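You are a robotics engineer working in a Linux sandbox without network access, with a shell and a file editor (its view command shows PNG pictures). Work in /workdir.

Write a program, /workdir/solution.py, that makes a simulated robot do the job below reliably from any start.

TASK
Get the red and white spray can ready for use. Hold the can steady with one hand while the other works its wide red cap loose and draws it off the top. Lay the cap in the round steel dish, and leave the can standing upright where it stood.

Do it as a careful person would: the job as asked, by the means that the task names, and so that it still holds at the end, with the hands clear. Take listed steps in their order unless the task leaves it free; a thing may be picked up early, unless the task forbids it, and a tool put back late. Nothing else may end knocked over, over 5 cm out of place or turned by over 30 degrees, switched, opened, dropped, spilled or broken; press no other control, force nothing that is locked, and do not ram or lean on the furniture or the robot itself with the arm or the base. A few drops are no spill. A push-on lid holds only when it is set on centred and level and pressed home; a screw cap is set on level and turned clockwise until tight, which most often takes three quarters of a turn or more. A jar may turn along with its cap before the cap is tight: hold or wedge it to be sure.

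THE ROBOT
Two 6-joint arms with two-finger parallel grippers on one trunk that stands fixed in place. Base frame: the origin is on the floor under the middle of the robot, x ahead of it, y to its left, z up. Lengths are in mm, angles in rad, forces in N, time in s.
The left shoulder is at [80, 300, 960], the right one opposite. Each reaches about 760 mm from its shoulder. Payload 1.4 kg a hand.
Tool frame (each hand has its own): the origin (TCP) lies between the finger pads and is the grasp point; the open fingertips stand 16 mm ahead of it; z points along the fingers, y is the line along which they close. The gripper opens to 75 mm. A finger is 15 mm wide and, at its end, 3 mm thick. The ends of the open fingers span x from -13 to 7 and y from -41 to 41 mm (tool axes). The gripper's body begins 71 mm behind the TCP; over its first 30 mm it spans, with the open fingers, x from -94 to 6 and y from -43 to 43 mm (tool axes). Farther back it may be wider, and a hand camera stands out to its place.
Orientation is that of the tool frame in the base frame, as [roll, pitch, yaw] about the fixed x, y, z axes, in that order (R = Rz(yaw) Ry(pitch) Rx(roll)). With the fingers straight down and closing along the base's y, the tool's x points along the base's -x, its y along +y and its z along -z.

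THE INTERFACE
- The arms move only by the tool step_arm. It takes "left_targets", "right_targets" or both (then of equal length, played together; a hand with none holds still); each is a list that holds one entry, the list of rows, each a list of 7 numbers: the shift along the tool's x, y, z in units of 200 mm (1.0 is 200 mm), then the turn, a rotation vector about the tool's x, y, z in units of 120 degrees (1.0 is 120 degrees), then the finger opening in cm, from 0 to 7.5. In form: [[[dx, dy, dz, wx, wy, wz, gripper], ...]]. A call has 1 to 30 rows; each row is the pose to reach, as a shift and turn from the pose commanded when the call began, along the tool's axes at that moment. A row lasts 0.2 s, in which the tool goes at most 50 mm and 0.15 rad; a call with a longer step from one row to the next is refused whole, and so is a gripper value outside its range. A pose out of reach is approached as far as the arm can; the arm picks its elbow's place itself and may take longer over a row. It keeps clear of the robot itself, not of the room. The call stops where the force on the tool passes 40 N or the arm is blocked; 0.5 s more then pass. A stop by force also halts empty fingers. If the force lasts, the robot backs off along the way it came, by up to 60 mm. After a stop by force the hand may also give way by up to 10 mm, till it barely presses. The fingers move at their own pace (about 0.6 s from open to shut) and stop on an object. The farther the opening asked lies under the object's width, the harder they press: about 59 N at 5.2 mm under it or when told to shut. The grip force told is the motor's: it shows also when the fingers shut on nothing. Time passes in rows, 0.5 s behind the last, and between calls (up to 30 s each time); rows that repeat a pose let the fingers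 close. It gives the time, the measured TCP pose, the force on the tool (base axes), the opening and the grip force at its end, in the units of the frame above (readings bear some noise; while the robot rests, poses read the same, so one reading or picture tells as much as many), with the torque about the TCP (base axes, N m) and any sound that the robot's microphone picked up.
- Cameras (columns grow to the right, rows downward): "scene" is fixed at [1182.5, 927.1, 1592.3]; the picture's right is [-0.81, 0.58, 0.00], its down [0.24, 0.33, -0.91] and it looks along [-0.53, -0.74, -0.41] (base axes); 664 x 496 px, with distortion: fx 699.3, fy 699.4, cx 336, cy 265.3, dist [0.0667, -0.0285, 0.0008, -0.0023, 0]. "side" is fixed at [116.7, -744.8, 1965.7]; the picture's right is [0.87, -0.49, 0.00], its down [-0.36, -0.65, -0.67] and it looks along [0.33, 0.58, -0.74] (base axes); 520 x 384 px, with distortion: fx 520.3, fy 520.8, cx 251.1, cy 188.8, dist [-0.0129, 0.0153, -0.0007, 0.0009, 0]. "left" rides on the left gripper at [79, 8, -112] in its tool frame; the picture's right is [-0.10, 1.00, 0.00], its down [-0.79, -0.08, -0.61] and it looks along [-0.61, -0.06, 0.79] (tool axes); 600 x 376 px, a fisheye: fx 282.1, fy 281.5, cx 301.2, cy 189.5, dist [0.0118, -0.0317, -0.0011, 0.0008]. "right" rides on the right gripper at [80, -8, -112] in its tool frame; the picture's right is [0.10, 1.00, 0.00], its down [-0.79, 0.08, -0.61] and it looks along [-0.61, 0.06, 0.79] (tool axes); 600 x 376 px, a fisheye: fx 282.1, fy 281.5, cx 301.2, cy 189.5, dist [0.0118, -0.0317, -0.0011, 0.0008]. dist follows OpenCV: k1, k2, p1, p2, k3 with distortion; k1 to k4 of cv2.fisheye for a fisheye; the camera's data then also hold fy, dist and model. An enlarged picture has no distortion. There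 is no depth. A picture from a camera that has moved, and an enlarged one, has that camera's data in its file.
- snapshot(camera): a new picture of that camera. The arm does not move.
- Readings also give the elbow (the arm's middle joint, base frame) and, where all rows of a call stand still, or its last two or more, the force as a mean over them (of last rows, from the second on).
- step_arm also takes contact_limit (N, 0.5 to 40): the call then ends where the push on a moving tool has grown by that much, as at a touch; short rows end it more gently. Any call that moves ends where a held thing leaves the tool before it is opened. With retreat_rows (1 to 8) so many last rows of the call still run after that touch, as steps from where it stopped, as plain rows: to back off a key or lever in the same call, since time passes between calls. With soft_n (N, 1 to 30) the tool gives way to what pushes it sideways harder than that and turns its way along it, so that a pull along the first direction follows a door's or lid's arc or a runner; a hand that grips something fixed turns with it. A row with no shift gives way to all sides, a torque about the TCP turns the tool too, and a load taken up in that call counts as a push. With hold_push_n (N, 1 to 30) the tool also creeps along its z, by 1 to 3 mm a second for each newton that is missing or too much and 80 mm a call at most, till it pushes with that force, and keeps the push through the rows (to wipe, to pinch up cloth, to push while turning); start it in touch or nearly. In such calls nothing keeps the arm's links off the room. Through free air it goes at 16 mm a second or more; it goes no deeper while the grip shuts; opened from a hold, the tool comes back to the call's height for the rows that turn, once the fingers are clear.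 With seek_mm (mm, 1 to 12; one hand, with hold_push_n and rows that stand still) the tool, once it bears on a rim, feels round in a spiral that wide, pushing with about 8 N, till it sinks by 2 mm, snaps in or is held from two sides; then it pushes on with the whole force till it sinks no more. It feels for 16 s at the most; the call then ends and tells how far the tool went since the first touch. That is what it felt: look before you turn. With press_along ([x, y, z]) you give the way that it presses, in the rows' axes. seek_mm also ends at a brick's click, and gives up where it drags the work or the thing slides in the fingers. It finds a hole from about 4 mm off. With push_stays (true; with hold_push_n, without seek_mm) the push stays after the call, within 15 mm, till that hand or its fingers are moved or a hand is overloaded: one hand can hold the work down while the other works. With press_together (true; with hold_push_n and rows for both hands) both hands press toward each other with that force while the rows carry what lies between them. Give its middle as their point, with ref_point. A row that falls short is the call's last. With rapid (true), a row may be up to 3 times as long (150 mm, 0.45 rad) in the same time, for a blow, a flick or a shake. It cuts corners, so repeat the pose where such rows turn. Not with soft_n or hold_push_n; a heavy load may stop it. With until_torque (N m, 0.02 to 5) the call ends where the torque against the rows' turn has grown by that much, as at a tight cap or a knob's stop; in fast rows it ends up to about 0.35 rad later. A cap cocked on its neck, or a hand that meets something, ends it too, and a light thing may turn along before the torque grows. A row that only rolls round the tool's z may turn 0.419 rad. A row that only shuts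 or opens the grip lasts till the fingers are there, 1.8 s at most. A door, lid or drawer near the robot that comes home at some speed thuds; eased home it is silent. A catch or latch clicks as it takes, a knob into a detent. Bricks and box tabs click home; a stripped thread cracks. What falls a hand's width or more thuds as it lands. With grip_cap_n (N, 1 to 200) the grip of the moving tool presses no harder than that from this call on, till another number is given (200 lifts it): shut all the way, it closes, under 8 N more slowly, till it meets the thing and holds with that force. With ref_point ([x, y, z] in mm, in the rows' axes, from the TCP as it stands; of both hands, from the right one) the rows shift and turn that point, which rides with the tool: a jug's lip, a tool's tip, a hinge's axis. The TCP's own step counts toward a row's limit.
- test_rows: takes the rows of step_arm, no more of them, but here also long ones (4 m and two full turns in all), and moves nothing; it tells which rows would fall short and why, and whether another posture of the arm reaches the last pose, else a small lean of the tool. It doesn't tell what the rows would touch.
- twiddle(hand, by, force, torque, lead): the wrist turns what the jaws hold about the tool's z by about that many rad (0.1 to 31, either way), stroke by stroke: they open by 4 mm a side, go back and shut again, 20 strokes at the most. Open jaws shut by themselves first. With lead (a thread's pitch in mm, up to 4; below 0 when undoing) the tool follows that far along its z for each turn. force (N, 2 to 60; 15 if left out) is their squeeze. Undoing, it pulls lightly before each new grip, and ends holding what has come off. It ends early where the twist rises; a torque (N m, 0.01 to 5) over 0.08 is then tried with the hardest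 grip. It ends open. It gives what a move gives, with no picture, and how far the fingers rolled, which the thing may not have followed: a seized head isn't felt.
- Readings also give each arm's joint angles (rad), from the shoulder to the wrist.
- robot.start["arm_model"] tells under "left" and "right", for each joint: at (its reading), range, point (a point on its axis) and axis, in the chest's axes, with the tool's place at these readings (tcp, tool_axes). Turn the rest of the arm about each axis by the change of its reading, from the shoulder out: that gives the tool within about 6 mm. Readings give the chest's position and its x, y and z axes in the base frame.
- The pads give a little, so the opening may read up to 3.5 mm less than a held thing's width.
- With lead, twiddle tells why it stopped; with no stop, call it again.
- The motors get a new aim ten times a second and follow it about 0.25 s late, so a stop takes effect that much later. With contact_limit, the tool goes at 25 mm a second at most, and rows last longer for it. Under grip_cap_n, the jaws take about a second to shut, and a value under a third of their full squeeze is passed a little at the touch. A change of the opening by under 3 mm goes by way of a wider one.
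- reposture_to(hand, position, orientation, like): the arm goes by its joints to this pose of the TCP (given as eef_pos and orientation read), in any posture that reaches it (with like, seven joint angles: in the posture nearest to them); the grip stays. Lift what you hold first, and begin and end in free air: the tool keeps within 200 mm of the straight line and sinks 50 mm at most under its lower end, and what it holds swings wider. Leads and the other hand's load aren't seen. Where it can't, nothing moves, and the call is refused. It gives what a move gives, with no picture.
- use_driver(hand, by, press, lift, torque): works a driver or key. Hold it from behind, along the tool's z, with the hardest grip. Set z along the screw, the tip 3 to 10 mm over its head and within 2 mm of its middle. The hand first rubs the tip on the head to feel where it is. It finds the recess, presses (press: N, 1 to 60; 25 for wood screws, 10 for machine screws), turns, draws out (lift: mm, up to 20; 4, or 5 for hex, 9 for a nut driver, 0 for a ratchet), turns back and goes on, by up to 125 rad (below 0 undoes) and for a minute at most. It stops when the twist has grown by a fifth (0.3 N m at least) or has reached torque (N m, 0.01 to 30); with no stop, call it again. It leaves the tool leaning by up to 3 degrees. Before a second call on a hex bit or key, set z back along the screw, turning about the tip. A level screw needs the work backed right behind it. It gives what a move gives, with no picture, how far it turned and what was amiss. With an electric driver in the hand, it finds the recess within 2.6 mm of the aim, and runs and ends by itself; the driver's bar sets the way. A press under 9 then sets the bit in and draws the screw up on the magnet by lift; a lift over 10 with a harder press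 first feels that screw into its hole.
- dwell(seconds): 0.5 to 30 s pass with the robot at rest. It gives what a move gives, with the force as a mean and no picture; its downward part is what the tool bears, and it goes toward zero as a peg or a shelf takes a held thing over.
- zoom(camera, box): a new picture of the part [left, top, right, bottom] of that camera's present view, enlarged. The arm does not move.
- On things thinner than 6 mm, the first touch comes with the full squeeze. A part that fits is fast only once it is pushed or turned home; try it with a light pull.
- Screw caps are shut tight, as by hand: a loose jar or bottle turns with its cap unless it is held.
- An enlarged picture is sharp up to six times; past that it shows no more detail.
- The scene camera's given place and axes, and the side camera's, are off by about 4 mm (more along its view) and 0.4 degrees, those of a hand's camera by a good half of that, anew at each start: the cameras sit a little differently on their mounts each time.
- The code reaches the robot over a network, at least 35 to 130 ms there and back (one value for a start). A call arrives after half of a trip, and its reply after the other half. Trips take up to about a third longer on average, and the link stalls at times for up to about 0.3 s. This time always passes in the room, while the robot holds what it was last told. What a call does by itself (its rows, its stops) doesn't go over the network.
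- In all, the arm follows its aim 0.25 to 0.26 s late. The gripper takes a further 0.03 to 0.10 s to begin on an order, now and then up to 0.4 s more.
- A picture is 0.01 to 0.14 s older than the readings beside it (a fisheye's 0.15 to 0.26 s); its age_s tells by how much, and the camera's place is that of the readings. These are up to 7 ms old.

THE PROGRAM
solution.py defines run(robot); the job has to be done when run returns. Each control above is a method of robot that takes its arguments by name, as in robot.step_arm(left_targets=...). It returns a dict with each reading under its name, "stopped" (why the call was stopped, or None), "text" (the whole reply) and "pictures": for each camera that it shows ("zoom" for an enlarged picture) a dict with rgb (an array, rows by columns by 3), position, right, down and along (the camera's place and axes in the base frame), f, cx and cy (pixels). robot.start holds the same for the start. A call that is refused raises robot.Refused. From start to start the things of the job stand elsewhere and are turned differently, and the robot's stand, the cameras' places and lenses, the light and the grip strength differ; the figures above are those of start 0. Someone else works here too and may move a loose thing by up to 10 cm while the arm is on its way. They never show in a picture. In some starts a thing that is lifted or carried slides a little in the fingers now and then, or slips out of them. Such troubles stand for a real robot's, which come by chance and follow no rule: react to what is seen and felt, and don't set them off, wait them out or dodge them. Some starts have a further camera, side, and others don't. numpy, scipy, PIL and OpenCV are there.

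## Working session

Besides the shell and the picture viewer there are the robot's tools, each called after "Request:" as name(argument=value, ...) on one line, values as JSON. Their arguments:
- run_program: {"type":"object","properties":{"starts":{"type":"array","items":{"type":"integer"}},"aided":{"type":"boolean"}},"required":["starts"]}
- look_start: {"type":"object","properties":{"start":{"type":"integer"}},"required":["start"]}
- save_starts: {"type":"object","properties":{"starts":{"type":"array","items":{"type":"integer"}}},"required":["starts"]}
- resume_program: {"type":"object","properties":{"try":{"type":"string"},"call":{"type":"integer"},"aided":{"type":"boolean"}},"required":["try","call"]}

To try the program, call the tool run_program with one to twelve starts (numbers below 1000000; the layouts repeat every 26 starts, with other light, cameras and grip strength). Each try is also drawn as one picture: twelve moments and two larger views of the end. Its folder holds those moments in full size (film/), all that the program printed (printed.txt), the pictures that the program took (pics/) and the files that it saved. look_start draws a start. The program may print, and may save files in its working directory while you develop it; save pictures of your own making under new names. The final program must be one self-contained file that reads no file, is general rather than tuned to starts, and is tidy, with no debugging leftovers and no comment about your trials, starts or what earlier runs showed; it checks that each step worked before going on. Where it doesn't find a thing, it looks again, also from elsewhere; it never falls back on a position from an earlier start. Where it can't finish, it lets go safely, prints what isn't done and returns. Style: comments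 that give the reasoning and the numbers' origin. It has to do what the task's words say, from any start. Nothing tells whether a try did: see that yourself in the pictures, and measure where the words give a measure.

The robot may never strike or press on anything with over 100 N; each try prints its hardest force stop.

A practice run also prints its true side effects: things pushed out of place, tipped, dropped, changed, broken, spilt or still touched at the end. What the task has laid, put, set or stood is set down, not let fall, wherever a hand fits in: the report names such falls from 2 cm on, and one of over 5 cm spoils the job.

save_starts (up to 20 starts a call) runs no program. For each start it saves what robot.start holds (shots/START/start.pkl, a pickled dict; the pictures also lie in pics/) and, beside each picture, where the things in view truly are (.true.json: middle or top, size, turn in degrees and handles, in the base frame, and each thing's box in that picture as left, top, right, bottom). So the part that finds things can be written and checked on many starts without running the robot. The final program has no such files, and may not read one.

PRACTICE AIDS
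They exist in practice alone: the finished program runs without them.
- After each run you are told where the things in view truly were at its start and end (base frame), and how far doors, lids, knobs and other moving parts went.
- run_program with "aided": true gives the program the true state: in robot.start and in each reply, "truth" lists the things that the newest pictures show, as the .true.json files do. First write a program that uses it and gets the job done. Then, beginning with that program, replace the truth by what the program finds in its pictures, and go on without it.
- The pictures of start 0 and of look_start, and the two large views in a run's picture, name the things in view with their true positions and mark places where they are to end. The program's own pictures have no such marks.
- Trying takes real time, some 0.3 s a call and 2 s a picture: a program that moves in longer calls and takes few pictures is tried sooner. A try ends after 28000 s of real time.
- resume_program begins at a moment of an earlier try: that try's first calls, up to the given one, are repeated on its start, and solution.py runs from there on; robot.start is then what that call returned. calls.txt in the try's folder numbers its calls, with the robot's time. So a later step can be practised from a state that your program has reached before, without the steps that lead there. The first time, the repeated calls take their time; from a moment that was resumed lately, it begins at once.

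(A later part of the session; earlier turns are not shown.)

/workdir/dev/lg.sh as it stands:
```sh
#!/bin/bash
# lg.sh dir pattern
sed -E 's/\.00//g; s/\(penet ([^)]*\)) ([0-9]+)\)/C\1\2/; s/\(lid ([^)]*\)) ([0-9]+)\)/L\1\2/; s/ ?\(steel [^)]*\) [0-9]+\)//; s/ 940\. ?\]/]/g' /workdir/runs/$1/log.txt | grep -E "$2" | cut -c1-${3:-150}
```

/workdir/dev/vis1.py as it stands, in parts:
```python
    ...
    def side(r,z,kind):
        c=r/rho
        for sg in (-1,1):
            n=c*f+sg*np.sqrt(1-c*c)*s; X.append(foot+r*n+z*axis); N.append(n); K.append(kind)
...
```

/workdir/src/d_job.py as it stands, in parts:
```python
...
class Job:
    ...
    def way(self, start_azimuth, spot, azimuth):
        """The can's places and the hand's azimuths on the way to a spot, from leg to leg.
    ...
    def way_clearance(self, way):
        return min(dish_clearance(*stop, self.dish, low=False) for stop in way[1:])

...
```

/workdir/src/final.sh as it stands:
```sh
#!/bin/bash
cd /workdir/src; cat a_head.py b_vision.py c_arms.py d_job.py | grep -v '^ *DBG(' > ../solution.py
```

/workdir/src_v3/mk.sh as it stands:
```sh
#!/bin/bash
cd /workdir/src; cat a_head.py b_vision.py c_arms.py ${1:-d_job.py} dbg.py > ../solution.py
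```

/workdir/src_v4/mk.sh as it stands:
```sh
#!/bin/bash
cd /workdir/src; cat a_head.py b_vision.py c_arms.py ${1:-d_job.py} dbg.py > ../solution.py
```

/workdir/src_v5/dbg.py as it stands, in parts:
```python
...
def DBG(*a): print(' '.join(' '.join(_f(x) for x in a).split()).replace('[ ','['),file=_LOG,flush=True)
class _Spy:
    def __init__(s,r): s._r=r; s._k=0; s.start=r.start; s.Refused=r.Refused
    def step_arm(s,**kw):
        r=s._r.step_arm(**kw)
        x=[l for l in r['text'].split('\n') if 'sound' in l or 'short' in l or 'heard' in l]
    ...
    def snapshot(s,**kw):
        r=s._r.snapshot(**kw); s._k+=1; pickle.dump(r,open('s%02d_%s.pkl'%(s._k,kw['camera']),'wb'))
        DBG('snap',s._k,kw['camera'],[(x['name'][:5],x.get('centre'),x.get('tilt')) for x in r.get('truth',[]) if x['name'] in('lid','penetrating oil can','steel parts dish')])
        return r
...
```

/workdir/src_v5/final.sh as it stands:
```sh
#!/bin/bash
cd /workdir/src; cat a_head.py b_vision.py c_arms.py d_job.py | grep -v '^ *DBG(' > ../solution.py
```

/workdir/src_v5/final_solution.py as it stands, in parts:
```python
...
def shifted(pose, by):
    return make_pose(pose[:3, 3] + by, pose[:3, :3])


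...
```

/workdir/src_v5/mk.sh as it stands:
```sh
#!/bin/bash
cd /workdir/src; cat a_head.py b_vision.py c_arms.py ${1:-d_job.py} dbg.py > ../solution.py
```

```bash
cd /workdir/src && cat drop.py shove.py; md5sum ../solution.py ../src_v5/final_solution.py; grep -c slipped ../runs/03[789]_*/printed.txt | grep -v ':0'; cat ../runs/03[789]_*/printed.txt | sort | uniq -c
```

```text
# dev only: opens the left fingers at some moment after the cap is off, once
_step0=_Spy.step_arm
def _step(s,**kw):
    if not hasattr(s,'_when'):
        h=int(s.start['pictures']['scene']['rgb'].astype(int).sum()); s._when=WHEN[h%len(WHEN)]; s._n=None; DBG('DROP at',s._when); s._done=False
    if s._n is not None and 'left_targets' in kw and not s._done:
        rows=kw['left_targets'][0]; far=np.hypot(rows[-1][1],rows[-1][2])*200>45
        if far: s._n+=1
        if (s._when[0]==0 and np.abs(rows[-1][0])*200>15) or (far and s._n==s._when[0]):
            rows+= [list(rows[-1]) for _ in range(3)]; k=int((len(rows)-4)*s._when[1])
            for r in rows[k:k+3]: r[6]=7.5
            DBG('DROP'); s._done=True
    r=_step0(s,**kw)
    if 'heard: pop' in r['text'] and s._n is None: s._n=0
    return r
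_Spy.step_arm=_step
WHEN=[(0,0.3),(0,0.6),(1,0.9),(2,0.3),(2,0.5)]

# dev only: falsifies the program's belief once, as if the can or the dish had been moved
_close,_check,_sight=Job.close_in,Job.check_can,Job.sight_dish
def _rng(job): 
    if not hasattr(job,'_r'): job._r=np.random.default_rng(int(job.rig.robot.start['pictures']['scene']['rgb'].astype(int).sum()))
    return job._r
def _c(self,az):
    if not hasattr(self,'_skip'):
        r=_rng(self); self._skip=int(r.integers(3)); a=az+np.pi+r.uniform(-1,1)*(np.pi if self._skip==0 else 1.7); d=r.uniform(30,100)*level(a)
        self.can=self.can+d; print('SHOVE can',self._skip,np.round(-d))
    return _close(self,az)
def _k(self,*a):
    if getattr(self,'_skip',0)>0: self._skip-=1; return
    return _check(self,*a)
def _s(self):
    _sight(self)
    if self.left.holds and not hasattr(self,'_d'):
        r=_rng(self); self._d=r.uniform(40,100)*level(r.uniform(1.2,3.2)); self.dish=self.dish+self._d; print('SHOVE dish',np.round(-self._d))
Job.close_in,Job.check_can,Job.sight_dish=_c,_k,_s
a035cc65267a54bec556499b59f0d070  ../solution.py
a035cc65267a54bec556499b59f0d070  ../src_v5/final_solution.py
../runs/037_start1000/printed.txt:2
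../runs/037_start1004/printed.txt:1
../runs/037_start1011/printed.txt:1
../runs/039_start1024/printed.txt:1
../runs/039_start1025/printed.txt:1
../runs/039_start377001/printed.txt:1
      7 The can slipped in the fingers.
```

```bash
cd /workdir/src && ./mk.sh && cat drop.py shove.py >> ../solution.py && python -c "import ast;ast.parse(open('../solution.py').read())"
```

```text
(no output)
```

Request:
run_program(starts=[2003,2009,2015,2019,2024], aided=true)

```text
start 2003: the program ran to its end; ended at 207 s after 174 calls; force stops 0; side effects: spray lubricant/cap on the floor; spray lubricant/cap was dropped, not set down; picture: runs/040_start2003/film.png
truly, at the start (base frame, mm): penetrating oil can middle [684.0, -67.0, 1021.0], turned 47.0 degrees; parts dish top [645.0, 185.0, 954.0], turned -130.0 degrees; steel parts dish middle [645.0, 185.0, 961.0], turned -130.0 degrees; lid middle [684.0, -67.0, 1093.0], turned 47.0 degrees; orange flat screwdriver middle [830.0, -252.0, 953.0], turned -86.0 degrees
truly, at the end (base frame, mm): penetrating oil can middle [690.0, -62.0, 1021.0], turned 45.0 degrees; parts dish top [645.0, 185.0, 954.0], turned -130.0 degrees; steel parts dish middle [645.0, 185.0, 961.0], turned -130.0 degrees; orange flat screwdriver middle [830.0, -252.0, 953.0], turned -86.0 degrees; broad plastic scraper middle [826.0, -52.0, 942.0], turned -87.0 degrees
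truly, parts that move: shaft handwheel turns from 0 (shut) to 360 (open) degrees: -0 at the start, -0 to -0 on the way, -0 at the end; hex cover bolt turns from 0 (shut) to 180 (open) degrees: 0 at the start, 0 to 0 on the way, 0 at the end
SHOVE can 1 [34. 26. -0.]
Trouble: the right hand does not see the can where it was.
Trouble: the cap slipped out of the fingers.
Trouble: the cap was not found.
Trouble: the cap was not found.
Trouble: the cap was not found.
Not done: the cap is not in the dish.

start 2009: the program ran to its end; ended at 133 s after 102 calls; force stops 0; side effects: spray lubricant/cap on the floor; spray lubricant/cap was dropped, not set down; picture: runs/040_start2009/film.png
truly, at the start (base frame, mm): penetrating oil can middle [522.0, -40.0, 1021.0], turned 115.0 degrees; parts dish top [567.0, 197.0, 954.0], turned -5.0 degrees; steel parts dish middle [567.0, 197.0, 961.0], turned -5.0 degrees; lid middle [522.0, -40.0, 1093.0], turned 115.0 degrees
truly, at the end (base frame, mm): penetrating oil can middle [521.0, -37.0, 1021.0], turned 116.0 degrees; parts dish top [567.0, 197.0, 954.0], turned -5.0 degrees; steel parts dish middle [567.0, 197.0, 961.0], turned -5.0 degrees
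truly, parts that move: shaft handwheel turns from 0 (shut) to 360 (open) degrees: -0 at the start, -0 to -0 on the way, -0 at the end
SHOVE can 1 [-12.  32.  -0.]
Trouble: the right hand does not see the can where it was.
Trouble: the cap slipped out of the fingers.
Trouble: the cap was not found.
Trouble: the cap was not found.
Trouble: the cap was not found.
Not done: the cap is not in the dish.

start 2015: the program ran to its end; ended at 81 s after 66 calls; force stops 0; side effects: none; picture: runs/040_start2015/film.png
truly, at the start (base frame, mm): penetrating oil can middle [588.0, -67.0, 1021.0], turned 42.0 degrees; parts dish top [613.0, 168.0, 954.0], turned 5.0 degrees; steel parts dish middle [613.0, 168.0, 961.0], turned 5.0 degrees; lid middle [588.0, -67.0, 1093.0], turned 42.0 degrees
truly, at the end (base frame, mm): penetrating oil can middle [588.0, -65.0, 1021.0], turned 42.0 degrees; parts dish top [613.0, 168.0, 954.0], turned 5.0 degrees; steel parts dish middle [613.0, 168.0, 961.0], turned 5.0 degrees; lid middle [642.0, 162.0, 987.0], turned -1.0 degrees
truly, parts that move: shaft handwheel turns from 0 (shut) to 360 (open) degrees: -0 at the start, -0 to -0 on the way, -0 at the end; hex cover bolt turns from 0 (shut) to 180 (open) degrees: 0 at the start, 0 to 0 on the way, 0 at the end
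SHOVE can 2 [ 64. -66.  -0.]
Trouble: the right hand does not see the can where it was.
Trouble: the cap slipped out of the fingers.

start 2019: the program ran to its end; ended at 133 s after 109 calls; force stops 0; side effects: spray lubricant/cap on the floor; spray lubricant/cap was dropped, not set down; picture: runs/040_start2019/film.png
truly, at the start (base frame, mm): penetrating oil can middle [536.0, -84.0, 1021.0], turned 23.0 degrees; parts dish top [620.0, 85.0, 954.0], turned -28.0 degrees; lid middle [536.0, -84.0, 1093.0], turned 23.0 degrees; steel parts dish middle [620.0, 85.0, 961.0], turned -28.0 degrees
truly, at the end (base frame, mm): penetrating oil can middle [537.0, -83.0, 1021.0], turned 25.0 degrees; parts dish top [620.0, 85.0, 954.0], turned -28.0 degrees; steel parts dish middle [620.0, 85.0, 961.0], turned -28.0 degrees
truly, parts that move: shaft handwheel turns from 0 (shut) to 360 (open) degrees: -0 at the start, -0 to -0 on the way, -0 at the end
SHOVE can 1 [64. 24. -0.]
Trouble: the right hand does not see the can where it was.
Trouble: the cap slipped out of the fingers.
Trouble: the cap was not found.
Trouble: the cap was not found.
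Trouble: the cap was not found.
Not done: the cap is not in the dish.

start 2024: the program ran to its end; ended at 222 s after 185 calls; force stops 0; side effects: none; picture: runs/040_start2024/film.png
truly, at the start (base frame, mm): penetrating oil can middle [613.0, -160.0, 1021.0], turned 82.0 degrees; parts dish top [618.0, 214.0, 954.0], turned -65.0 degrees; steel parts dish middle [618.0, 214.0, 961.0], turned -65.0 degrees; lid middle [613.0, -160.0, 1093.0], turned 82.0 degrees
truly, at the end (base frame, mm): penetrating oil can middle [613.0, -154.0, 1021.0], turned 84.0 degrees; parts dish top [618.0, 214.0, 954.0], turned -65.0 degrees; lid middle [613.0, 211.0, 977.0], turned -65.0 degrees; steel parts dish middle [618.0, 214.0, 961.0], turned -65.0 degrees
truly, parts that move: shaft handwheel turns from 0 (shut) to 360 (open) degrees: -0 at the start, -0 to -0 on the way, -0 at the end; hex cover bolt turns from 0 (shut) to 180 (open) degrees: 0 at the start, 0 to 0 on the way, 0 at the end; gearbox cover slides from -1 (shut) to 1 (open) mm: 0 at the start, 0 to 0 on the way, 0 at the end; slotted cover screw turns from 0 (shut) to 360 (open) degrees: 0 at the start, 0 to 0 on the way, 0 at the end; socket cap screw turns from 0 (shut) to 360 (open) degrees: 0 at the start, 0 to 0 on the way, 0 at the end
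SHOVE can 2 [ 29. -62.  -0.]
Trouble: the right hand does not see the can where it was.
Trouble: the cap slipped out of the fingers.
SHOVE dish [ 47. -27.  -0.]
The can slipped in the fingers.
```

```bash
cd /workdir/src && ./final.sh && md5sum ../solution.py; grep -h 'DROP at\|Error' ../runs/040_*/log.txt
```

```text
a035cc65267a54bec556499b59f0d070  ../solution.py
DROP at (2 0.50)
DROP at (2 0.30)
DROP at (1 0.90)
DROP at (2 0.30)
DROP at (2 0.50)
```

```bash
cd /workdir && sed -n '/^def finger_offset/,/^def can_likeness/p;/    def way(/,/    def choose_spot/p;/    def laying/,/# ---- the can/p;/    def work(/,$p' solution.py
```

```text
def finger_offset(view):
    """How far aside of their place the open fingers show; the view's pose is in the tool frame.

    A hand's camera sits up to 4.5 aside on its mount, which is the whole gap between a finger
    and the can. The fingers' dark outer edges tell that to 0.5.
    """
    edge = np.linspace(*FINGER_EDGE, 12)
    edge = np.vstack([edge, edge * [1, -1, 1]])
    shifts, outward = grid((0, 0, 0), (10, 7, 0), 0.25), np.sign(edge) * [0, 0.9, 0]
    shade = np.log(view.rgb.mean(-1) + 10)
    inner, outer = (view.sample(shade, shifts[:, None] + edge + k * outward)[0] for k in (-1, 1))
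    score = np.tanh(2 * (outer - inner)).mean(1)
    # Before a light ground they score over 0.7; before a dark one a false fit scores up to 0.5.
    return shifts[score.argmax()] * [0, 1, 0] * (score.max() > 0.6)


def can_likeness(view, feet, capped):
    def way(self, start_azimuth, spot, azimuth):
        """The can's places and the hand's azimuths on the way to a spot, from leg to leg.

        The way bends by up to 20 round the dish, but keeps the can's whole foot over the bench.
        """
        count = int(max(distance(self.can, spot) / 25, abs(azimuth - start_azimuth) / (8 * DEG)))
        places = np.linspace(self.can, spot, count + 2)
        for place in places[1:-1]:
            gap = distance(place, self.dish) - DISH_RADIUS - CAN_RADIUS
            place += np.clip(20 - gap, 0, 20) * level(heading(place - self.dish))
            place[0] = max(place[0], self.edge + 40)
        return list(zip(places, np.linspace(start_azimuth, azimuth, count + 2)))

    def way_clearance(self, way):
        return min(dish_clearance(*stop, self.dish, low=False) for stop in way[1:])

    def choose_spot(self, start_azimuth, may_stay):
    def laying(self):
        """TCP's spot, azimuth, pitch and lowest height to lay the cap, and whether the can hinders.

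        At 28 degrees the camera stays 12 over the bench while the cap lies on the dish's floor.
        For a far dish the hand is flatter, which keeps it higher, and uses the near side: there
        is 29 to spare on the floor and 41 at the rim.
        """
        natural = heading(self.dish - self.left.shoulder)
        options = []
        for aside, short, pitch in product(range(0, 25, 6), range(0, 37, 3), range(8, 29)):
            azimuth, tilt = natural - aside * DEG, pitch * DEG - self.grip_pitch
            # A tilted cap lands on its far edge and rocks back from there.
            rocks = CAP_HANG * np.sin(tilt) + CAN_RADIUS * (1 - np.cos(tilt))
            spot = self.dish + (rocks - short - CAP_SHORT) * level(azimuth)
            lowest = max(DISH_FLOOR + CAP_HANG - 6, camera_drop(pitch * DEG) + 3)
            if self.left.slack(facing(spot, azimuth, 0, lowest + 5, pitch * DEG)) > 1:
                gap = passing_gap(spot, azimuth, self.can) - CAN_RADIUS
                crowding = max(0, 20 - gap) + aside / 6
                options.append((28 - pitch + short / 6 + max(0, short - 24) + crowding,
                                spot, azimuth, pitch * DEG, lowest, crowding > 0))
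        if not options:
            raise Trouble("the dish is out of the left hand's reach")
        return min(options, key=lambda option: option[0])[1:]

    # ---- the can ----
    def work(self):
        self.can = self.rough_can()     # now, while the hands hang low and hide nothing
        if not (self.attempt(lambda: self.rig.step(self.rests)) and self.attempt(self.cap_to_dish)):
            print("Not done: the cap is not in the dish.")
        self.attempt(self.park_left)
        if self.home_azimuth is not None and not self.attempt(self.stand_can_back):
            print("Not done: the can is not seen upright on its place.")


def run(robot):
    Job(robot).work()
```

```bash
cd /workdir/src && python - <<'EOF'
def sub(f,a,b):
    s=open(f).read(); assert s.count(a)==1,(f,a,s.count(a)); open(f,'w').write(s.replace(a,b))
sub('d_job.py','''        For a far dish the hand is flatter, which keeps it higher, and uses the near side: there
        is 29 to spare on the floor and 41 at the rim.
''','''        For a far dish the hand is flatter, which keeps it higher, and uses the near side. There
        is 29 to spare on the floor, so aimed over 24 short the cap may come to lean on the wall.
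''')
sub('d_job.py','''        """The can's places and the hand's azimuths on the way to a spot, from leg to leg.
''','''        """The can's place and the hand's azimuth at each stop on the way to a spot.
''')
sub('d_job.py','''    def way_clearance(self, way):
''','''    def way_clearance(self, way):
        """The least gap to the dish along a way."""
''')
sub('b_vision.py','''    """How far aside of their place the open fingers show; the view's pose is in the tool frame.
''','''    """How far to the side the open fingers seem shifted. The view's pose is in the tool frame.
''')
EOF
./final.sh; cd ..; awk 'length>100{print FNR": "length}' solution.py; grep -c 'DBG\|pickle\|open(' solution.py; diff <(python - <<'EOF'
import ast
def strip(p):
    t=ast.parse(open(p).read())
    for n in ast.walk(t):
        if isinstance(n,(ast.FunctionDef,ast.ClassDef,ast.Module)) and ast.get_docstring(n): n.body=n.body[1:]
    return ast.dump(t)
print(strip('/workdir/solution.py')==strip('/workdir/src_v5/final_solution.py'))
EOF
) <(echo True) && echo "code identical apart from docstrings"; md5sum solution.py
```

```text
0
code identical apart from docstrings
889e4e7969cb893f09b38eb13bc9d95d  solution.py
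```

Request:
run_program(starts=[3002,3004,3006,3010,3011,3013,3016,3019,3021,3024,3025,3027])

```text
start 3002: the program ran to its end; ended at 131 s after 111 calls; force stops 0; side effects: none; picture: runs/041_start3002/film.png
truly, at the start (base frame, mm): penetrating oil can middle [550.0, -197.0, 1021.0], turned -25.0 degrees; parts dish top [562.0, -16.0, 954.0], turned -35.0 degrees; lid middle [550.0, -197.0, 1093.0], turned -25.0 degrees; steel parts dish middle [562.0, -16.0, 961.0], turned -35.0 degrees
truly, at the end (base frame, mm): penetrating oil can middle [555.0, -193.0, 1021.0], turned -53.0 degrees; parts dish top [562.0, -16.0, 954.0], turned -35.0 degrees; lid middle [556.0, -7.0, 977.0], turned -41.0 degrees; steel parts dish middle [562.0, -16.0, 961.0], turned -35.0 degrees
truly, parts that move: shaft handwheel turns from 0 (shut) to 360 (open) degrees: -0 at the start, -0 to -0 on the way, -0 at the end; hex cover bolt turns from 0 (shut) to 180 (open) degrees: 0 at the start, 0 to 0 on the way, 0 at the end; slotted cover screw turns from 0 (shut) to 360 (open) degrees: 0 at the start, 0 to 0 on the way, 0 at the end; gearbox cover slides from -1 (shut) to 1 (open) mm: 0 at the start, 0 to 0 on the way, 0 at the end

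start 3004: the program ran to its end; ended at 153 s after 126 calls; force stops 0; side effects: none; picture: runs/041_start3004/film.png
truly, at the start (base frame, mm): penetrating oil can middle [597.0, -222.0, 1021.0], turned -125.0 degrees; parts dish top [595.0, -56.0, 954.0], turned 64.0 degrees; lid middle [597.0, -222.0, 1093.0], turned -125.0 degrees; steel parts dish middle [595.0, -56.0, 961.0], turned 64.0 degrees
truly, at the end (base frame, mm): penetrating oil can middle [602.0, -222.0, 1021.0], turned -125.0 degrees; parts dish top [595.0, -56.0, 954.0], turned 64.0 degrees; lid middle [604.0, -56.0, 977.0], turned -87.0 degrees; steel parts dish middle [595.0, -56.0, 961.0], turned 64.0 degrees; orange flat screwdriver middle [780.0, -252.0, 953.0], turned -86.0 degrees
truly, parts that move: hex cover bolt turns from 0 (shut) to 180 (open) degrees: 0 at the start, 0 to 0 on the way, 0 at the end; shaft handwheel turns from 0 (shut) to 360 (open) degrees: -0 at the start, -0 to -0 on the way, -0 at the end; gearbox cover slides from -1 (shut) to 1 (open) mm: 0 at the start, 0 to 0 on the way, 0 at the end; slotted cover screw turns from 0 (shut) to 360 (open) degrees: 0 at the start, 0 to 0 on the way, 0 at the end; socket cap screw turns from 0 (shut) to 360 (open) degrees: 0 at the start, 0 to 0 on the way, 0 at the end; filler pipe turns from 0 (shut) to 180 (open) degrees: 0 at the start, 0 to 0 on the way, 0 at the end

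start 3006: the program ran to its end; ended at 148 s after 122 calls; force stops 0; side effects: none; picture: runs/041_start3006/film.png
truly, at the start (base frame, mm): penetrating oil can middle [624.0, -28.0, 1021.0], turned 90.0 degrees; parts dish top [631.0, 122.0, 954.0], turned -106.0 degrees; steel parts dish middle [631.0, 122.0, 961.0], turned -106.0 degrees; lid middle [624.0, -28.0, 1093.0], turned 90.0 degrees
truly, at the end (base frame, mm): penetrating oil can middle [629.0, -24.0, 1021.0], turned 88.0 degrees; parts dish top [631.0, 122.0, 954.0], turned -106.0 degrees; lid middle [627.0, 121.0, 977.0], turned 119.0 degrees; steel parts dish middle [631.0, 122.0, 961.0], turned -106.0 degrees; orange flat screwdriver middle [830.0, -202.0, 953.0], turned -86.0 degrees
truly, parts that move: shaft handwheel turns from 0 (shut) to 360 (open) degrees: -0 at the start, -0 to -0 on the way, -0 at the end; hex cover bolt turns from 0 (shut) to 180 (open) degrees: 0 at the start, 0 to 0 on the way, 0 at the end

start 3010: the program ran to its end; ended at 177 s after 144 calls; force stops 0; side effects: none; picture: runs/041_start3010/film.png
truly, at the start (base frame, mm): penetrating oil can middle [649.0, -210.0, 1021.0], turned -148.0 degrees; parts dish top [744.0, -34.0, 954.0], turned -85.0 degrees; lid middle [649.0, -210.0, 1093.0], turned -148.0 degrees; steel parts dish middle [744.0, -34.0, 961.0], turned -85.0 degrees
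truly, at the end (base frame, mm): penetrating oil can middle [653.0, -204.0, 1021.0], turned -149.0 degrees; parts dish top [744.0, -34.0, 954.0], turned -85.0 degrees; lid middle [721.0, -25.0, 977.0], turned -102.0 degrees; steel parts dish middle [744.0, -34.0, 961.0], turned -85.0 degrees
truly, parts that move: hex cover bolt turns from 0 (shut) to 180 (open) degrees: 0 at the start, 0 to 0 on the way, 0 at the end; shaft handwheel turns from 0 (shut) to 360 (open) degrees: -0 at the start, -0 to -0 on the way, -0 at the end; gearbox cover slides from -1 (shut) to 1 (open) mm: 0 at the start, 0 to 0 on the way, 0 at the end; slotted cover screw turns from 0 (shut) to 360 (open) degrees: 0 at the start, 0 to 0 on the way, 0 at the end; socket cap screw turns from 0 (shut) to 360 (open) degrees: 0 at the start, 0 to 0 on the way, 0 at the end

start 3011: the program ran to its end; ended at 81 s after 64 calls; force stops 0; side effects: none; picture: runs/041_start3011/film.png
truly, at the start (base frame, mm): penetrating oil can middle [603.0, -39.0, 1021.0], turned 137.0 degrees; parts dish top [695.0, 106.0, 954.0], turned 8.0 degrees; steel parts dish middle [695.0, 106.0, 961.0], turned 8.0 degrees; lid middle [603.0, -39.0, 1093.0], turned 137.0 degrees
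truly, at the end (base frame, mm): penetrating oil can middle [603.0, -38.0, 1021.0], turned 137.0 degrees; parts dish top [695.0, 106.0, 954.0], turned 8.0 degrees; lid middle [692.0, 112.0, 977.0], turned 171.0 degrees; steel parts dish middle [695.0, 106.0, 961.0], turned 8.0 degrees
truly, parts that move: shaft handwheel turns from 0 (shut) to 360 (open) degrees: -0 at the start, -0 to -0 on the way, -0 at the end; hex cover bolt turns from 0 (shut) to 180 (open) degrees: 0 at the start, 0 to 0 on the way, 0 at the end

start 3013: the program ran to its end; ended at 197 s after 160 calls; force stops 0; side effects: none; picture: runs/041_start3013/film.png
truly, at the start (base frame, mm): penetrating oil can middle [720.0, -77.0, 1021.0], turned -97.0 degrees; parts dish top [611.0, 95.0, 954.0], turned -133.0 degrees; steel parts dish middle [611.0, 95.0, 961.0], turned -133.0 degrees; lid middle [720.0, -77.0, 1093.0], turned -97.0 degrees
truly, at the end (base frame, mm): penetrating oil can middle [727.0, -70.0, 1021.0], turned -96.0 degrees; parts dish top [611.0, 95.0, 954.0], turned -133.0 degrees; lid middle [611.0, 93.0, 977.0], turned -48.0 degrees; steel parts dish middle [611.0, 95.0, 961.0], turned -133.0 degrees; orange flat screwdriver middle [830.0, -202.0, 953.0], turned -86.0 degrees; broad plastic scraper middle [826.0, -2.0, 942.0], turned -87.0 degrees
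truly, parts that move: shaft handwheel turns from 0 (shut) to 360 (open) degrees: -0 at the start, -0 to -0 on the way, -0 at the end; hex cover bolt turns from 0 (shut) to 180 (open) degrees: 0 at the start, 0 to 0 on the way, 0 at the end; slotted cover screw turns from 0 (shut) to 360 (open) degrees: 0 at the start, 0 to 0 on the way, 0 at the end; gearbox cover slides from -1 (shut) to 1 (open) mm: 0 at the start, 0 to 0 on the way, 0 at the end
The can slipped in the fingers.

start 3016: the program ran to its end; ended at 161 s after 133 calls; force stops 0; side effects: none; picture: runs/041_start3016/film.png
truly, at the start (base frame, mm): penetrating oil can middle [635.0, -134.0, 1021.0], turned 167.0 degrees; parts dish top [675.0, 209.0, 954.0], turned 128.0 degrees; steel parts dish middle [675.0, 209.0, 961.0], turned 128.0 degrees; lid middle [635.0, -134.0, 1093.0], turned 167.0 degrees
truly, at the end (base frame, mm): penetrating oil can middle [639.0, -131.0, 1021.0], turned 169.0 degrees; parts dish top [675.0, 209.0, 954.0], turned 128.0 degrees; lid middle [675.0, 216.0, 977.0], turned -133.0 degrees; steel parts dish middle [675.0, 209.0, 961.0], turned 128.0 degrees
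truly, parts that move: shaft handwheel turns from 0 (shut) to 360 (open) degrees: -0 at the start, -0 to -0 on the way, -0 at the end; hex cover bolt turns from 0 (shut) to 180 (open) degrees: 0 at the start, 0 to 0 on the way, 0 at the end

start 3019: the program ran to its end; ended at 207 s after 167 calls; force stops 0; side effects: none; picture: runs/041_start3019/film.png
truly, at the start (base frame, mm): penetrating oil can middle [676.0, -162.0, 1021.0], turned -124.0 degrees; parts dish top [613.0, 65.0, 954.0], turned -24.0 degrees; steel parts dish middle [613.0, 65.0, 961.0], turned -24.0 degrees; lid middle [676.0, -162.0, 1093.0], turned -124.0 degrees
truly, at the end (base frame, mm): penetrating oil can middle [683.0, -159.0, 1021.0], turned -125.0 degrees; parts dish top [613.0, 65.0, 954.0], turned -24.0 degrees; lid middle [619.0, 71.0, 977.0], turned -78.0 degrees; steel parts dish middle [613.0, 65.0, 961.0], turned -24.0 degrees; orange flat screwdriver middle [830.0, -202.0, 953.0], turned -86.0 degrees
truly, parts that move: hex cover bolt turns from 0 (shut) to 180 (open) degrees: 0 at the start, 0 to 0 on the way, 0 at the end; shaft handwheel turns from 0 (shut) to 360 (open) degrees: -0 at the start, -0 to -0 on the way, -0 at the end; gearbox cover slides from -1 (shut) to 1 (open) mm: 0 at the start, 0 to 0 on the way, 0 at the end; slotted cover screw turns from 0 (shut) to 360 (open) degrees: 0 at the start, 0 to 0 on the way, 0 at the end; socket cap screw turns from 0 (shut) to 360 (open) degrees: 0 at the start, 0 to 0 on the way, 0 at the end; filler pipe turns from 0 (shut) to 180 (open) degrees: 0 at the start, 0 to 0 on the way, 0 at the end
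Trouble: the left hand did not get to its place.

start 3021: the program ran to its end; ended at 142 s after 123 calls; force stops 0; side effects: none; picture: runs/041_start3021/film.png
truly, at the start (base frame, mm): penetrating oil can middle [565.0, -143.0, 1021.0], turned 155.0 degrees; parts dish top [627.0, 146.0, 954.0], turned 103.0 degrees; steel parts dish middle [627.0, 146.0, 961.0], turned 103.0 degrees; lid middle [565.0, -143.0, 1093.0], turned 155.0 degrees
truly, at the end (base frame, mm): penetrating oil can middle [570.0, -141.0, 1021.0], turned 152.0 degrees; parts dish top [627.0, 146.0, 954.0], turned 103.0 degrees; lid middle [635.0, 150.0, 977.0], turned -159.0 degrees; steel parts dish middle [627.0, 146.0, 961.0], turned 103.0 degrees
truly, parts that move: shaft handwheel turns from 0 (shut) to 360 (open) degrees: -0 at the start, -0 to -0 on the way, -0 at the end; hex cover bolt turns from 0 (shut) to 180 (open) degrees: 0 at the start, 0 to 0 on the way, 0 at the end; slotted cover screw turns from 0 (shut) to 360 (open) degrees: 0 at the start, 0 to 0 on the way, 0 at the end; gearbox cover slides from -1 (shut) to 1 (open) mm: 0 at the start, 0 to 0 on the way, 0 at the end; socket cap screw turns from 0 (shut) to 360 (open) degrees: 0 at the start, 0 to 0 on the way, 0 at the end

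start 3024: the program ran to its end; ended at 228 s after 196 calls; force stops 0; side effects: none; picture: runs/041_start3024/film.png
truly, at the start (base frame, mm): penetrating oil can middle [607.0, -279.0, 1021.0], turned -166.0 degrees; parts dish top [662.0, 73.0, 954.0], turned -81.0 degrees; lid middle [607.0, -279.0, 1093.0], turned -166.0 degrees; steel parts dish middle [662.0, 73.0, 961.0], turned -81.0 degrees; orange flat screwdriver middle [830.0, -252.0, 953.0], turned -86.0 degrees
truly, at the end (base frame, mm): penetrating oil can middle [609.0, -280.0, 1021.0], turned -167.0 degrees; parts dish top [662.0, 73.0, 954.0], turned -81.0 degrees; lid middle [660.0, 73.0, 977.0], turned -112.0 degrees; steel parts dish middle [662.0, 73.0, 961.0], turned -81.0 degrees
truly, parts that move: hex cover bolt turns from 0 (shut) to 180 (open) degrees: 0 at the start, 0 to 0 on the way, 0 at the end; shaft handwheel turns from 0 (shut) to 360 (open) degrees: -0 at the start, -0 to -0 on the way, -0 at the end; socket cap screw turns from 0 (shut) to 360 (open) degrees: 0 at the start, 0 to 0 on the way, 0 at the end; gearbox cover slides from -1 (shut) to 1 (open) mm: 0 at the start, 0 to 0 on the way, 0 at the end; slotted cover screw turns from 0 (shut) to 360 (open) degrees: 0 at the start, 0 to 0 on the way, 0 at the end; filler pipe turns from 0 (shut) to 180 (open) degrees: 0 at the start, 0 to 0 on the way, 0 at the end; split pin slides from 0 (shut) to 26 (open) mm: -0 at the start, -0 to -0 on the way, -0 at the end
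The can slipped in the fingers.

start 3025: the program ran to its end; ended at 286 s after 231 calls; force stops 0; side effects: none; picture: runs/041_start3025/film.png
truly, at the start (base frame, mm): penetrating oil can middle [620.0, -186.0, 1021.0], turned 123.0 degrees; parts dish top [687.0, 134.0, 954.0], turned -117.0 degrees; lid middle [620.0, -186.0, 1093.0], turned 123.0 degrees; steel parts dish middle [687.0, 134.0, 961.0], turned -117.0 degrees
truly, at the end (base frame, mm): penetrating oil can middle [628.0, -186.0, 1021.0], turned 83.0 degrees; parts dish top [687.0, 134.0, 954.0], turned -117.0 degrees; lid middle [693.0, 133.0, 977.0], turned 142.0 degrees; steel parts dish middle [687.0, 134.0, 961.0], turned -117.0 degrees
truly, parts that move: shaft handwheel turns from 0 (shut) to 360 (open) degrees: -0 at the start, -0 to -0 on the way, -0 at the end; hex cover bolt turns from 0 (shut) to 180 (open) degrees: 0 at the start, 0 to 0 on the way, 0 at the end
The can slipped in the fingers.
The can slipped in the fingers.
The can slipped in the fingers.
Trouble: the can did not come to stand where both hands reach it.
Trouble: a move was stopped in row 4 (right hand): the held thing left the tool; the commanded pose is now the measured one.

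start 3027: the program ran to its end; ended at 214 s after 172 calls; force stops 0; side effects: none; picture: runs/041_start3027/film.png
truly, at the start (base frame, mm): penetrating oil can middle [658.0, -119.0, 1021.0], turned 174.0 degrees; parts dish top [617.0, 156.0, 954.0], turned 127.0 degrees; steel parts dish middle [617.0, 156.0, 961.0], turned 127.0 degrees; lid middle [658.0, -119.0, 1093.0], turned 174.0 degrees; orange flat screwdriver middle [830.0, -252.0, 953.0], turned -86.0 degrees
truly, at the end (base frame, mm): penetrating oil can middle [661.0, -115.0, 1021.0], turned 172.0 degrees; parts dish top [617.0, 156.0, 954.0], turned 127.0 degrees; lid middle [619.0, 156.0, 977.0], turned -138.0 degrees; steel parts dish middle [617.0, 156.0, 961.0], turned 127.0 degrees; orange flat screwdriver middle [830.0, -252.0, 953.0], turned -86.0 degrees; broad plastic scraper middle [826.0, -52.0, 942.0], turned -87.0 degrees
truly, parts that move: shaft handwheel turns from 0 (shut) to 360 (open) degrees: -0 at the start, -0 to -0 on the way, -0 at the end; hex cover bolt turns from 0 (shut) to 180 (open) degrees: 0 at the start, 0 to 0 on the way, 0 at the end; slotted cover screw turns from 0 (shut) to 360 (open) degrees: 0 at the start, 0 to 0 on the way, 0 at the end
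The can slipped in the fingers.
The can slipped in the fingers.
```

```bash
cd /workdir && cp solution.py src_v5/final_solution2.py && head -c 600 runs/041_start3019/calls.txt; cd src && cp dbg.py dbg_old.py && sed -i "s/x.get('centre'),x.get('tilt'))/x.get('centre'),x.get('tilt'))/; s/^        return r\n    def __getattr__/XX/" dbg.py && python - <<'EOF'
s=open('dbg.py').read()
s=s.replace("        return r\n    def __getattr__","        DBG('yaw',[{k:v for k,v in x.items() if 'turn' in k or 'yaw' in k} for x in r.get('truth',[]) if x['name']=='penetrating oil can'])\n        return r\n    def __getattr__")
open('dbg.py','w').write(s)
EOF
./mk.sh
```

```text
1 0.1 s snapshot
2 2.6 s step_arm
3 4.4 s step_arm
4 4.5 s snapshot
5 5.2 s snapshot
6 5.6 s snapshot
7 6.0 s snapshot
8 6.6 s snapshot
9 9.3 s step_arm
10 9.5 s snapshot
11 11.3 s step_arm
12 11.4 s snapshot
13 13.1 s step_arm
14 13.2 s snapshot
15 13.5 s snapshot
16 14.2 s snapshot
17 16.1 s step_arm
18 17.1 s step_arm
19 18.6 s step_arm
20 20.2 s step_arm
21 21.8 s step_arm
22 23.0 s step_arm
23 24.0 s step_arm
24 25.4 s step_arm
25 26.8 s step_arm
26 28.1 s step_arm
27 29.5 s step_arm
28 31.0 s step_arm
29 32.2 s step_arm
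30 33.4 s step_arm
31 34.4 s step_arm
32 35.5 s step_arm
33 36.5 s s
```

Request:
run_program(starts=[3002,3019,1025], aided=true)

```text
start 3002: the program ran to its end; ended at 133 s after 115 calls; force stops 0; side effects: none; picture: runs/042_start3002/film.png
truly, at the start (base frame, mm): penetrating oil can middle [550.0, -197.0, 1021.0], turned -25.0 degrees; parts dish top [562.0, -16.0, 954.0], turned -35.0 degrees; lid middle [550.0, -197.0, 1093.0], turned -25.0 degrees; steel parts dish middle [562.0, -16.0, 961.0], turned -35.0 degrees
truly, at the end (base frame, mm): penetrating oil can middle [549.0, -197.0, 1021.0], turned -82.0 degrees; parts dish top [562.0, -16.0, 954.0], turned -35.0 degrees; lid middle [563.0, -12.0, 977.0], turned -54.0 degrees; steel parts dish middle [562.0, -16.0, 961.0], turned -35.0 degrees
truly, parts that move: shaft handwheel turns from 0 (shut) to 360 (open) degrees: -0 at the start, -0 to -0 on the way, -0 at the end; hex cover bolt turns from 0 (shut) to 180 (open) degrees: 0 at the start, 0 to 0 on the way, 0 at the end; slotted cover screw turns from 0 (shut) to 360 (open) degrees: 0 at the start, 0 to 0 on the way, 0 at the end; gearbox cover slides from -1 (shut) to 1 (open) mm: 0 at the start, 0 to 0 on the way, 0 at the end
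The can slipped in the fingers.
The can slipped in the fingers.

start 3019: the program ran to its end; ended at 159 s after 131 calls; force stops 0; side effects: none; picture: runs/042_start3019/film.png
truly, at the start (base frame, mm): penetrating oil can middle [676.0, -162.0, 1021.0], turned -124.0 degrees; parts dish top [613.0, 65.0, 954.0], turned -24.0 degrees; steel parts dish middle [613.0, 65.0, 961.0], turned -24.0 degrees; lid middle [676.0, -162.0, 1093.0], turned -124.0 degrees
truly, at the end (base frame, mm): penetrating oil can middle [683.0, -160.0, 1021.0], turned -125.0 degrees; parts dish top [613.0, 65.0, 954.0], turned -24.0 degrees; lid middle [612.0, 73.0, 977.0], turned -77.0 degrees; steel parts dish middle [613.0, 65.0, 961.0], turned -24.0 degrees; orange flat screwdriver middle [830.0, -202.0, 953.0], turned -86.0 degrees
truly, parts that move: hex cover bolt turns from 0 (shut) to 180 (open) degrees: 0 at the start, 0 to 0 on the way, 0 at the end; shaft handwheel turns from 0 (shut) to 360 (open) degrees: -0 at the start, -0 to -0 on the way, -0 at the end; gearbox cover slides from -1 (shut) to 1 (open) mm: 0 at the start, 0 to 0 on the way, 0 at the end; slotted cover screw turns from 0 (shut) to 360 (open) degrees: 0 at the start, 0 to 0 on the way, 0 at the end; socket cap screw turns from 0 (shut) to 360 (open) degrees: 0 at the start, 0 to 0 on the way, 0 at the end; filler pipe turns from 0 (shut) to 180 (open) degrees: 0 at the start, 0 to 0 on the way, 0 at the end

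start 1025: the program ran to its end; ended at 210 s after 178 calls; force stops 0; side effects: none; picture: runs/042_start1025/film.png
truly, at the start (base frame, mm): penetrating oil can middle [658.0, -119.0, 1021.0], turned 174.0 degrees; parts dish top [617.0, 156.0, 954.0], turned 127.0 degrees; steel parts dish middle [617.0, 156.0, 961.0], turned 127.0 degrees; lid middle [658.0, -119.0, 1093.0], turned 174.0 degrees; orange flat screwdriver middle [830.0, -252.0, 953.0], turned -86.0 degrees
truly, at the end (base frame, mm): penetrating oil can middle [660.0, -118.0, 1021.0], turned 146.0 degrees; parts dish top [617.0, 156.0, 954.0], turned 127.0 degrees; lid middle [618.0, 157.0, 977.0], turned -171.0 degrees; steel parts dish middle [617.0, 156.0, 961.0], turned 127.0 degrees; orange flat screwdriver middle [830.0, -252.0, 953.0], turned -86.0 degrees; broad plastic scraper middle [826.0, -52.0, 942.0], turned -87.0 degrees
truly, parts that move: shaft handwheel turns from 0 (shut) to 360 (open) degrees: -0 at the start, -0 to -0 on the way, -0 at the end; hex cover bolt turns from 0 (shut) to 180 (open) degrees: 0 at the start, 0 to 0 on the way, 0 at the end
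The can slipped in the fingers.
The can slipped in the fingers.
```

```bash
cd /workdir/src && ./final.sh && md5sum ../solution.py; cd ..; for s in 3002 1025; do echo == $s; dev/lg.sh 042_start$s '^yaw|^leg|^load|^home|^plan|^jaws|!!' 100 | sed -E 's/ w[0-9.]+ F\[[^]]*\] lead\[[^]]*\]//' | uniq | tr '\n' ';' | cut -c1-1500; echo; done; dev/lg.sh 042_start3019 '.' 150 | grep -B9 TROUBLE
```

```text
889e4e7969cb893f09b38eb13bc9d95d  ../solution.py
== 3002
yaw ({'yaw': -25.0});plan (241.86 [543.7 -157.65] 0.52);yaw ({'yaw': -25.0});plan (541.86 [543.7 -157.65] 0.52);jaws t23 r [565.4 -196.7 1040.6] [11.4 9.9 0. ];load t24 r [565.6 -196.6 1042.5] [11.5 10.3 -0. ] 4.74;leg 6.38;leg 6.64;leg 3.64;leg 0.75;jaws t32 r [556.7 -172.4 1081.8] [23.1 6.4 -0.6];yaw ({'yaw': -71.0});plan (180 [525.7 -195.24] 0.52);yaw ({'yaw': -71.0});jaws t53 r [528.7 -193. 973.4] [29.8 10. -0.1];yaw ({'yaw': -71.0});jaws t67 l [524.6 -194.9 1097.3] [-50. 4.9 -0.3];!! None (heard: pop);yaw ({'yaw': -70.0});jaws t90 l [583.5 -16.1 991.5] [-31.1 30.6 -0.1];yaw ({'yaw': -70.0});jaws t98 r [528.6 -192.9 972.8] [29.7 9.9 -0.1];yaw ({'yaw': -70.0});home [-37.12 3.95 0. ] [-36. 3.62 0. ] 12.31;yaw ({'yaw': -70.0});jaws t117 r [529.8 -192.3 1038.8] [23.8 10.2 -0.2];load t118 r [530.1 -192. 1040.9] [24. 10.2 -0.2] 4.67;leg 4.01;leg 3.51;leg 2.94;leg 2.46;jaws t128 r [568.3 -199.1 1064.2] [11. 9.3 -1.1];yaw ({'yaw': -82.0});home [-1.37 -0.47 0. ] [-2. 1.66 0. ] 0;

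== 1025
yaw ({'yaw': 174.0});plan (230 [601.51 -32.08] 0.52);yaw ({'yaw': 174.0});plan (530 [601.51 -32.08] 0.52);jaws t23 r [670.1 -119.8 1040.2] [16.5 10.1 -0.1];load t25 r [669.7 -119.2 1042.6] [16.5 10.6 -0.1] 4.74;leg 6.04;leg 7.23;leg 3.87;leg 0.72;jaws t33 r [650.3 -88. 1089. ] [20.9 5.1 -0.7];yaw ({'yaw': 156.0});plan (494.43 [601.51 -36.04] 0.52);yaw ({'yaw': 156.0});plan (494.43 [601.51 -36.04] 0.52);jaws t55 r [641.8 -99. 1041.4] [19.1 9.6 -0. ];load t56 r [641.5 -99.1 1043.5] [19. 10.2 -0.1] 4.76;leg 5.72;leg 6.46;leg 5.70;leg 5.75;leg 5.59;leg 4.31;leg 3.06;jaws t71 r [603.1 -35.7 1048.9] [30. 8.1 -0.4];yaw ({'yaw': 164.0});plan (20 [599.51 -43.2] 0.52);yaw ({'yaw': 164.0});jaws t96 r [603. -41. 972.] [29.8 10. -0.2];yaw ({'yaw': 164.0});jaws t111 l [598. -41.7 1101. ] [-49.8 9.6 0.3];!! None (heard: pop);yaw ({'yaw': 162.0});jaws t138 l [635.5 160.9 989.8] [-13.4 30.7 0.2];yaw ({'yaw': 162.0});jaws t145 r [603.2 -41. 972.4] [29.3 9.6 -0.1];yaw ({'yaw': 162.0});home [-69.51 80.08 0. ] [-68. 75.26 0. ] 13.50;yaw ({'yaw': 162.0});jaws t162 r [602.3 -44.3 1042.5] [30.2 9.8 0. ];load t163 r [602.3 -44.5 1044.5] [30.2 10.3 0.2] 4.76;leg 5.50;leg 5.96;leg 6.03;leg 3.90;leg 4.28;leg 2.53;jaws t174 r [665.7 -106. 1088.6] [18.7 4.8 -0.1];yaw ({'yaw': 148.0});home [-12.95 19.36 0. ] [-16. 16.13 0. ] 2.70;yaw ({'yaw': 148.0});jaws t190 r [655. -103.6 1040.1] [19.2 9.9 0.2];load t192 r [654.5 -103.3 1043. ] [19. 10.7 0.3] 4.69;leg 5.25;leg 5.76;leg 5.65;leg 3.64;leg 3.35;jaws t205 r
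```

```bash
cd /workdir && md5sum solution.py src_v5/final_solution2.py && wc -l solution.py && grep -nE "open\(|imwrite|pickle|truth|DEBUG|np\.save|np\.load" solution.py | head; python3 -m py_compile solution.py && echo ok
```

```text
889e4e7969cb893f09b38eb13bc9d95d  solution.py
889e4e7969cb893f09b38eb13bc9d95d  src_v5/final_solution2.py
1244 solution.py
ok
```

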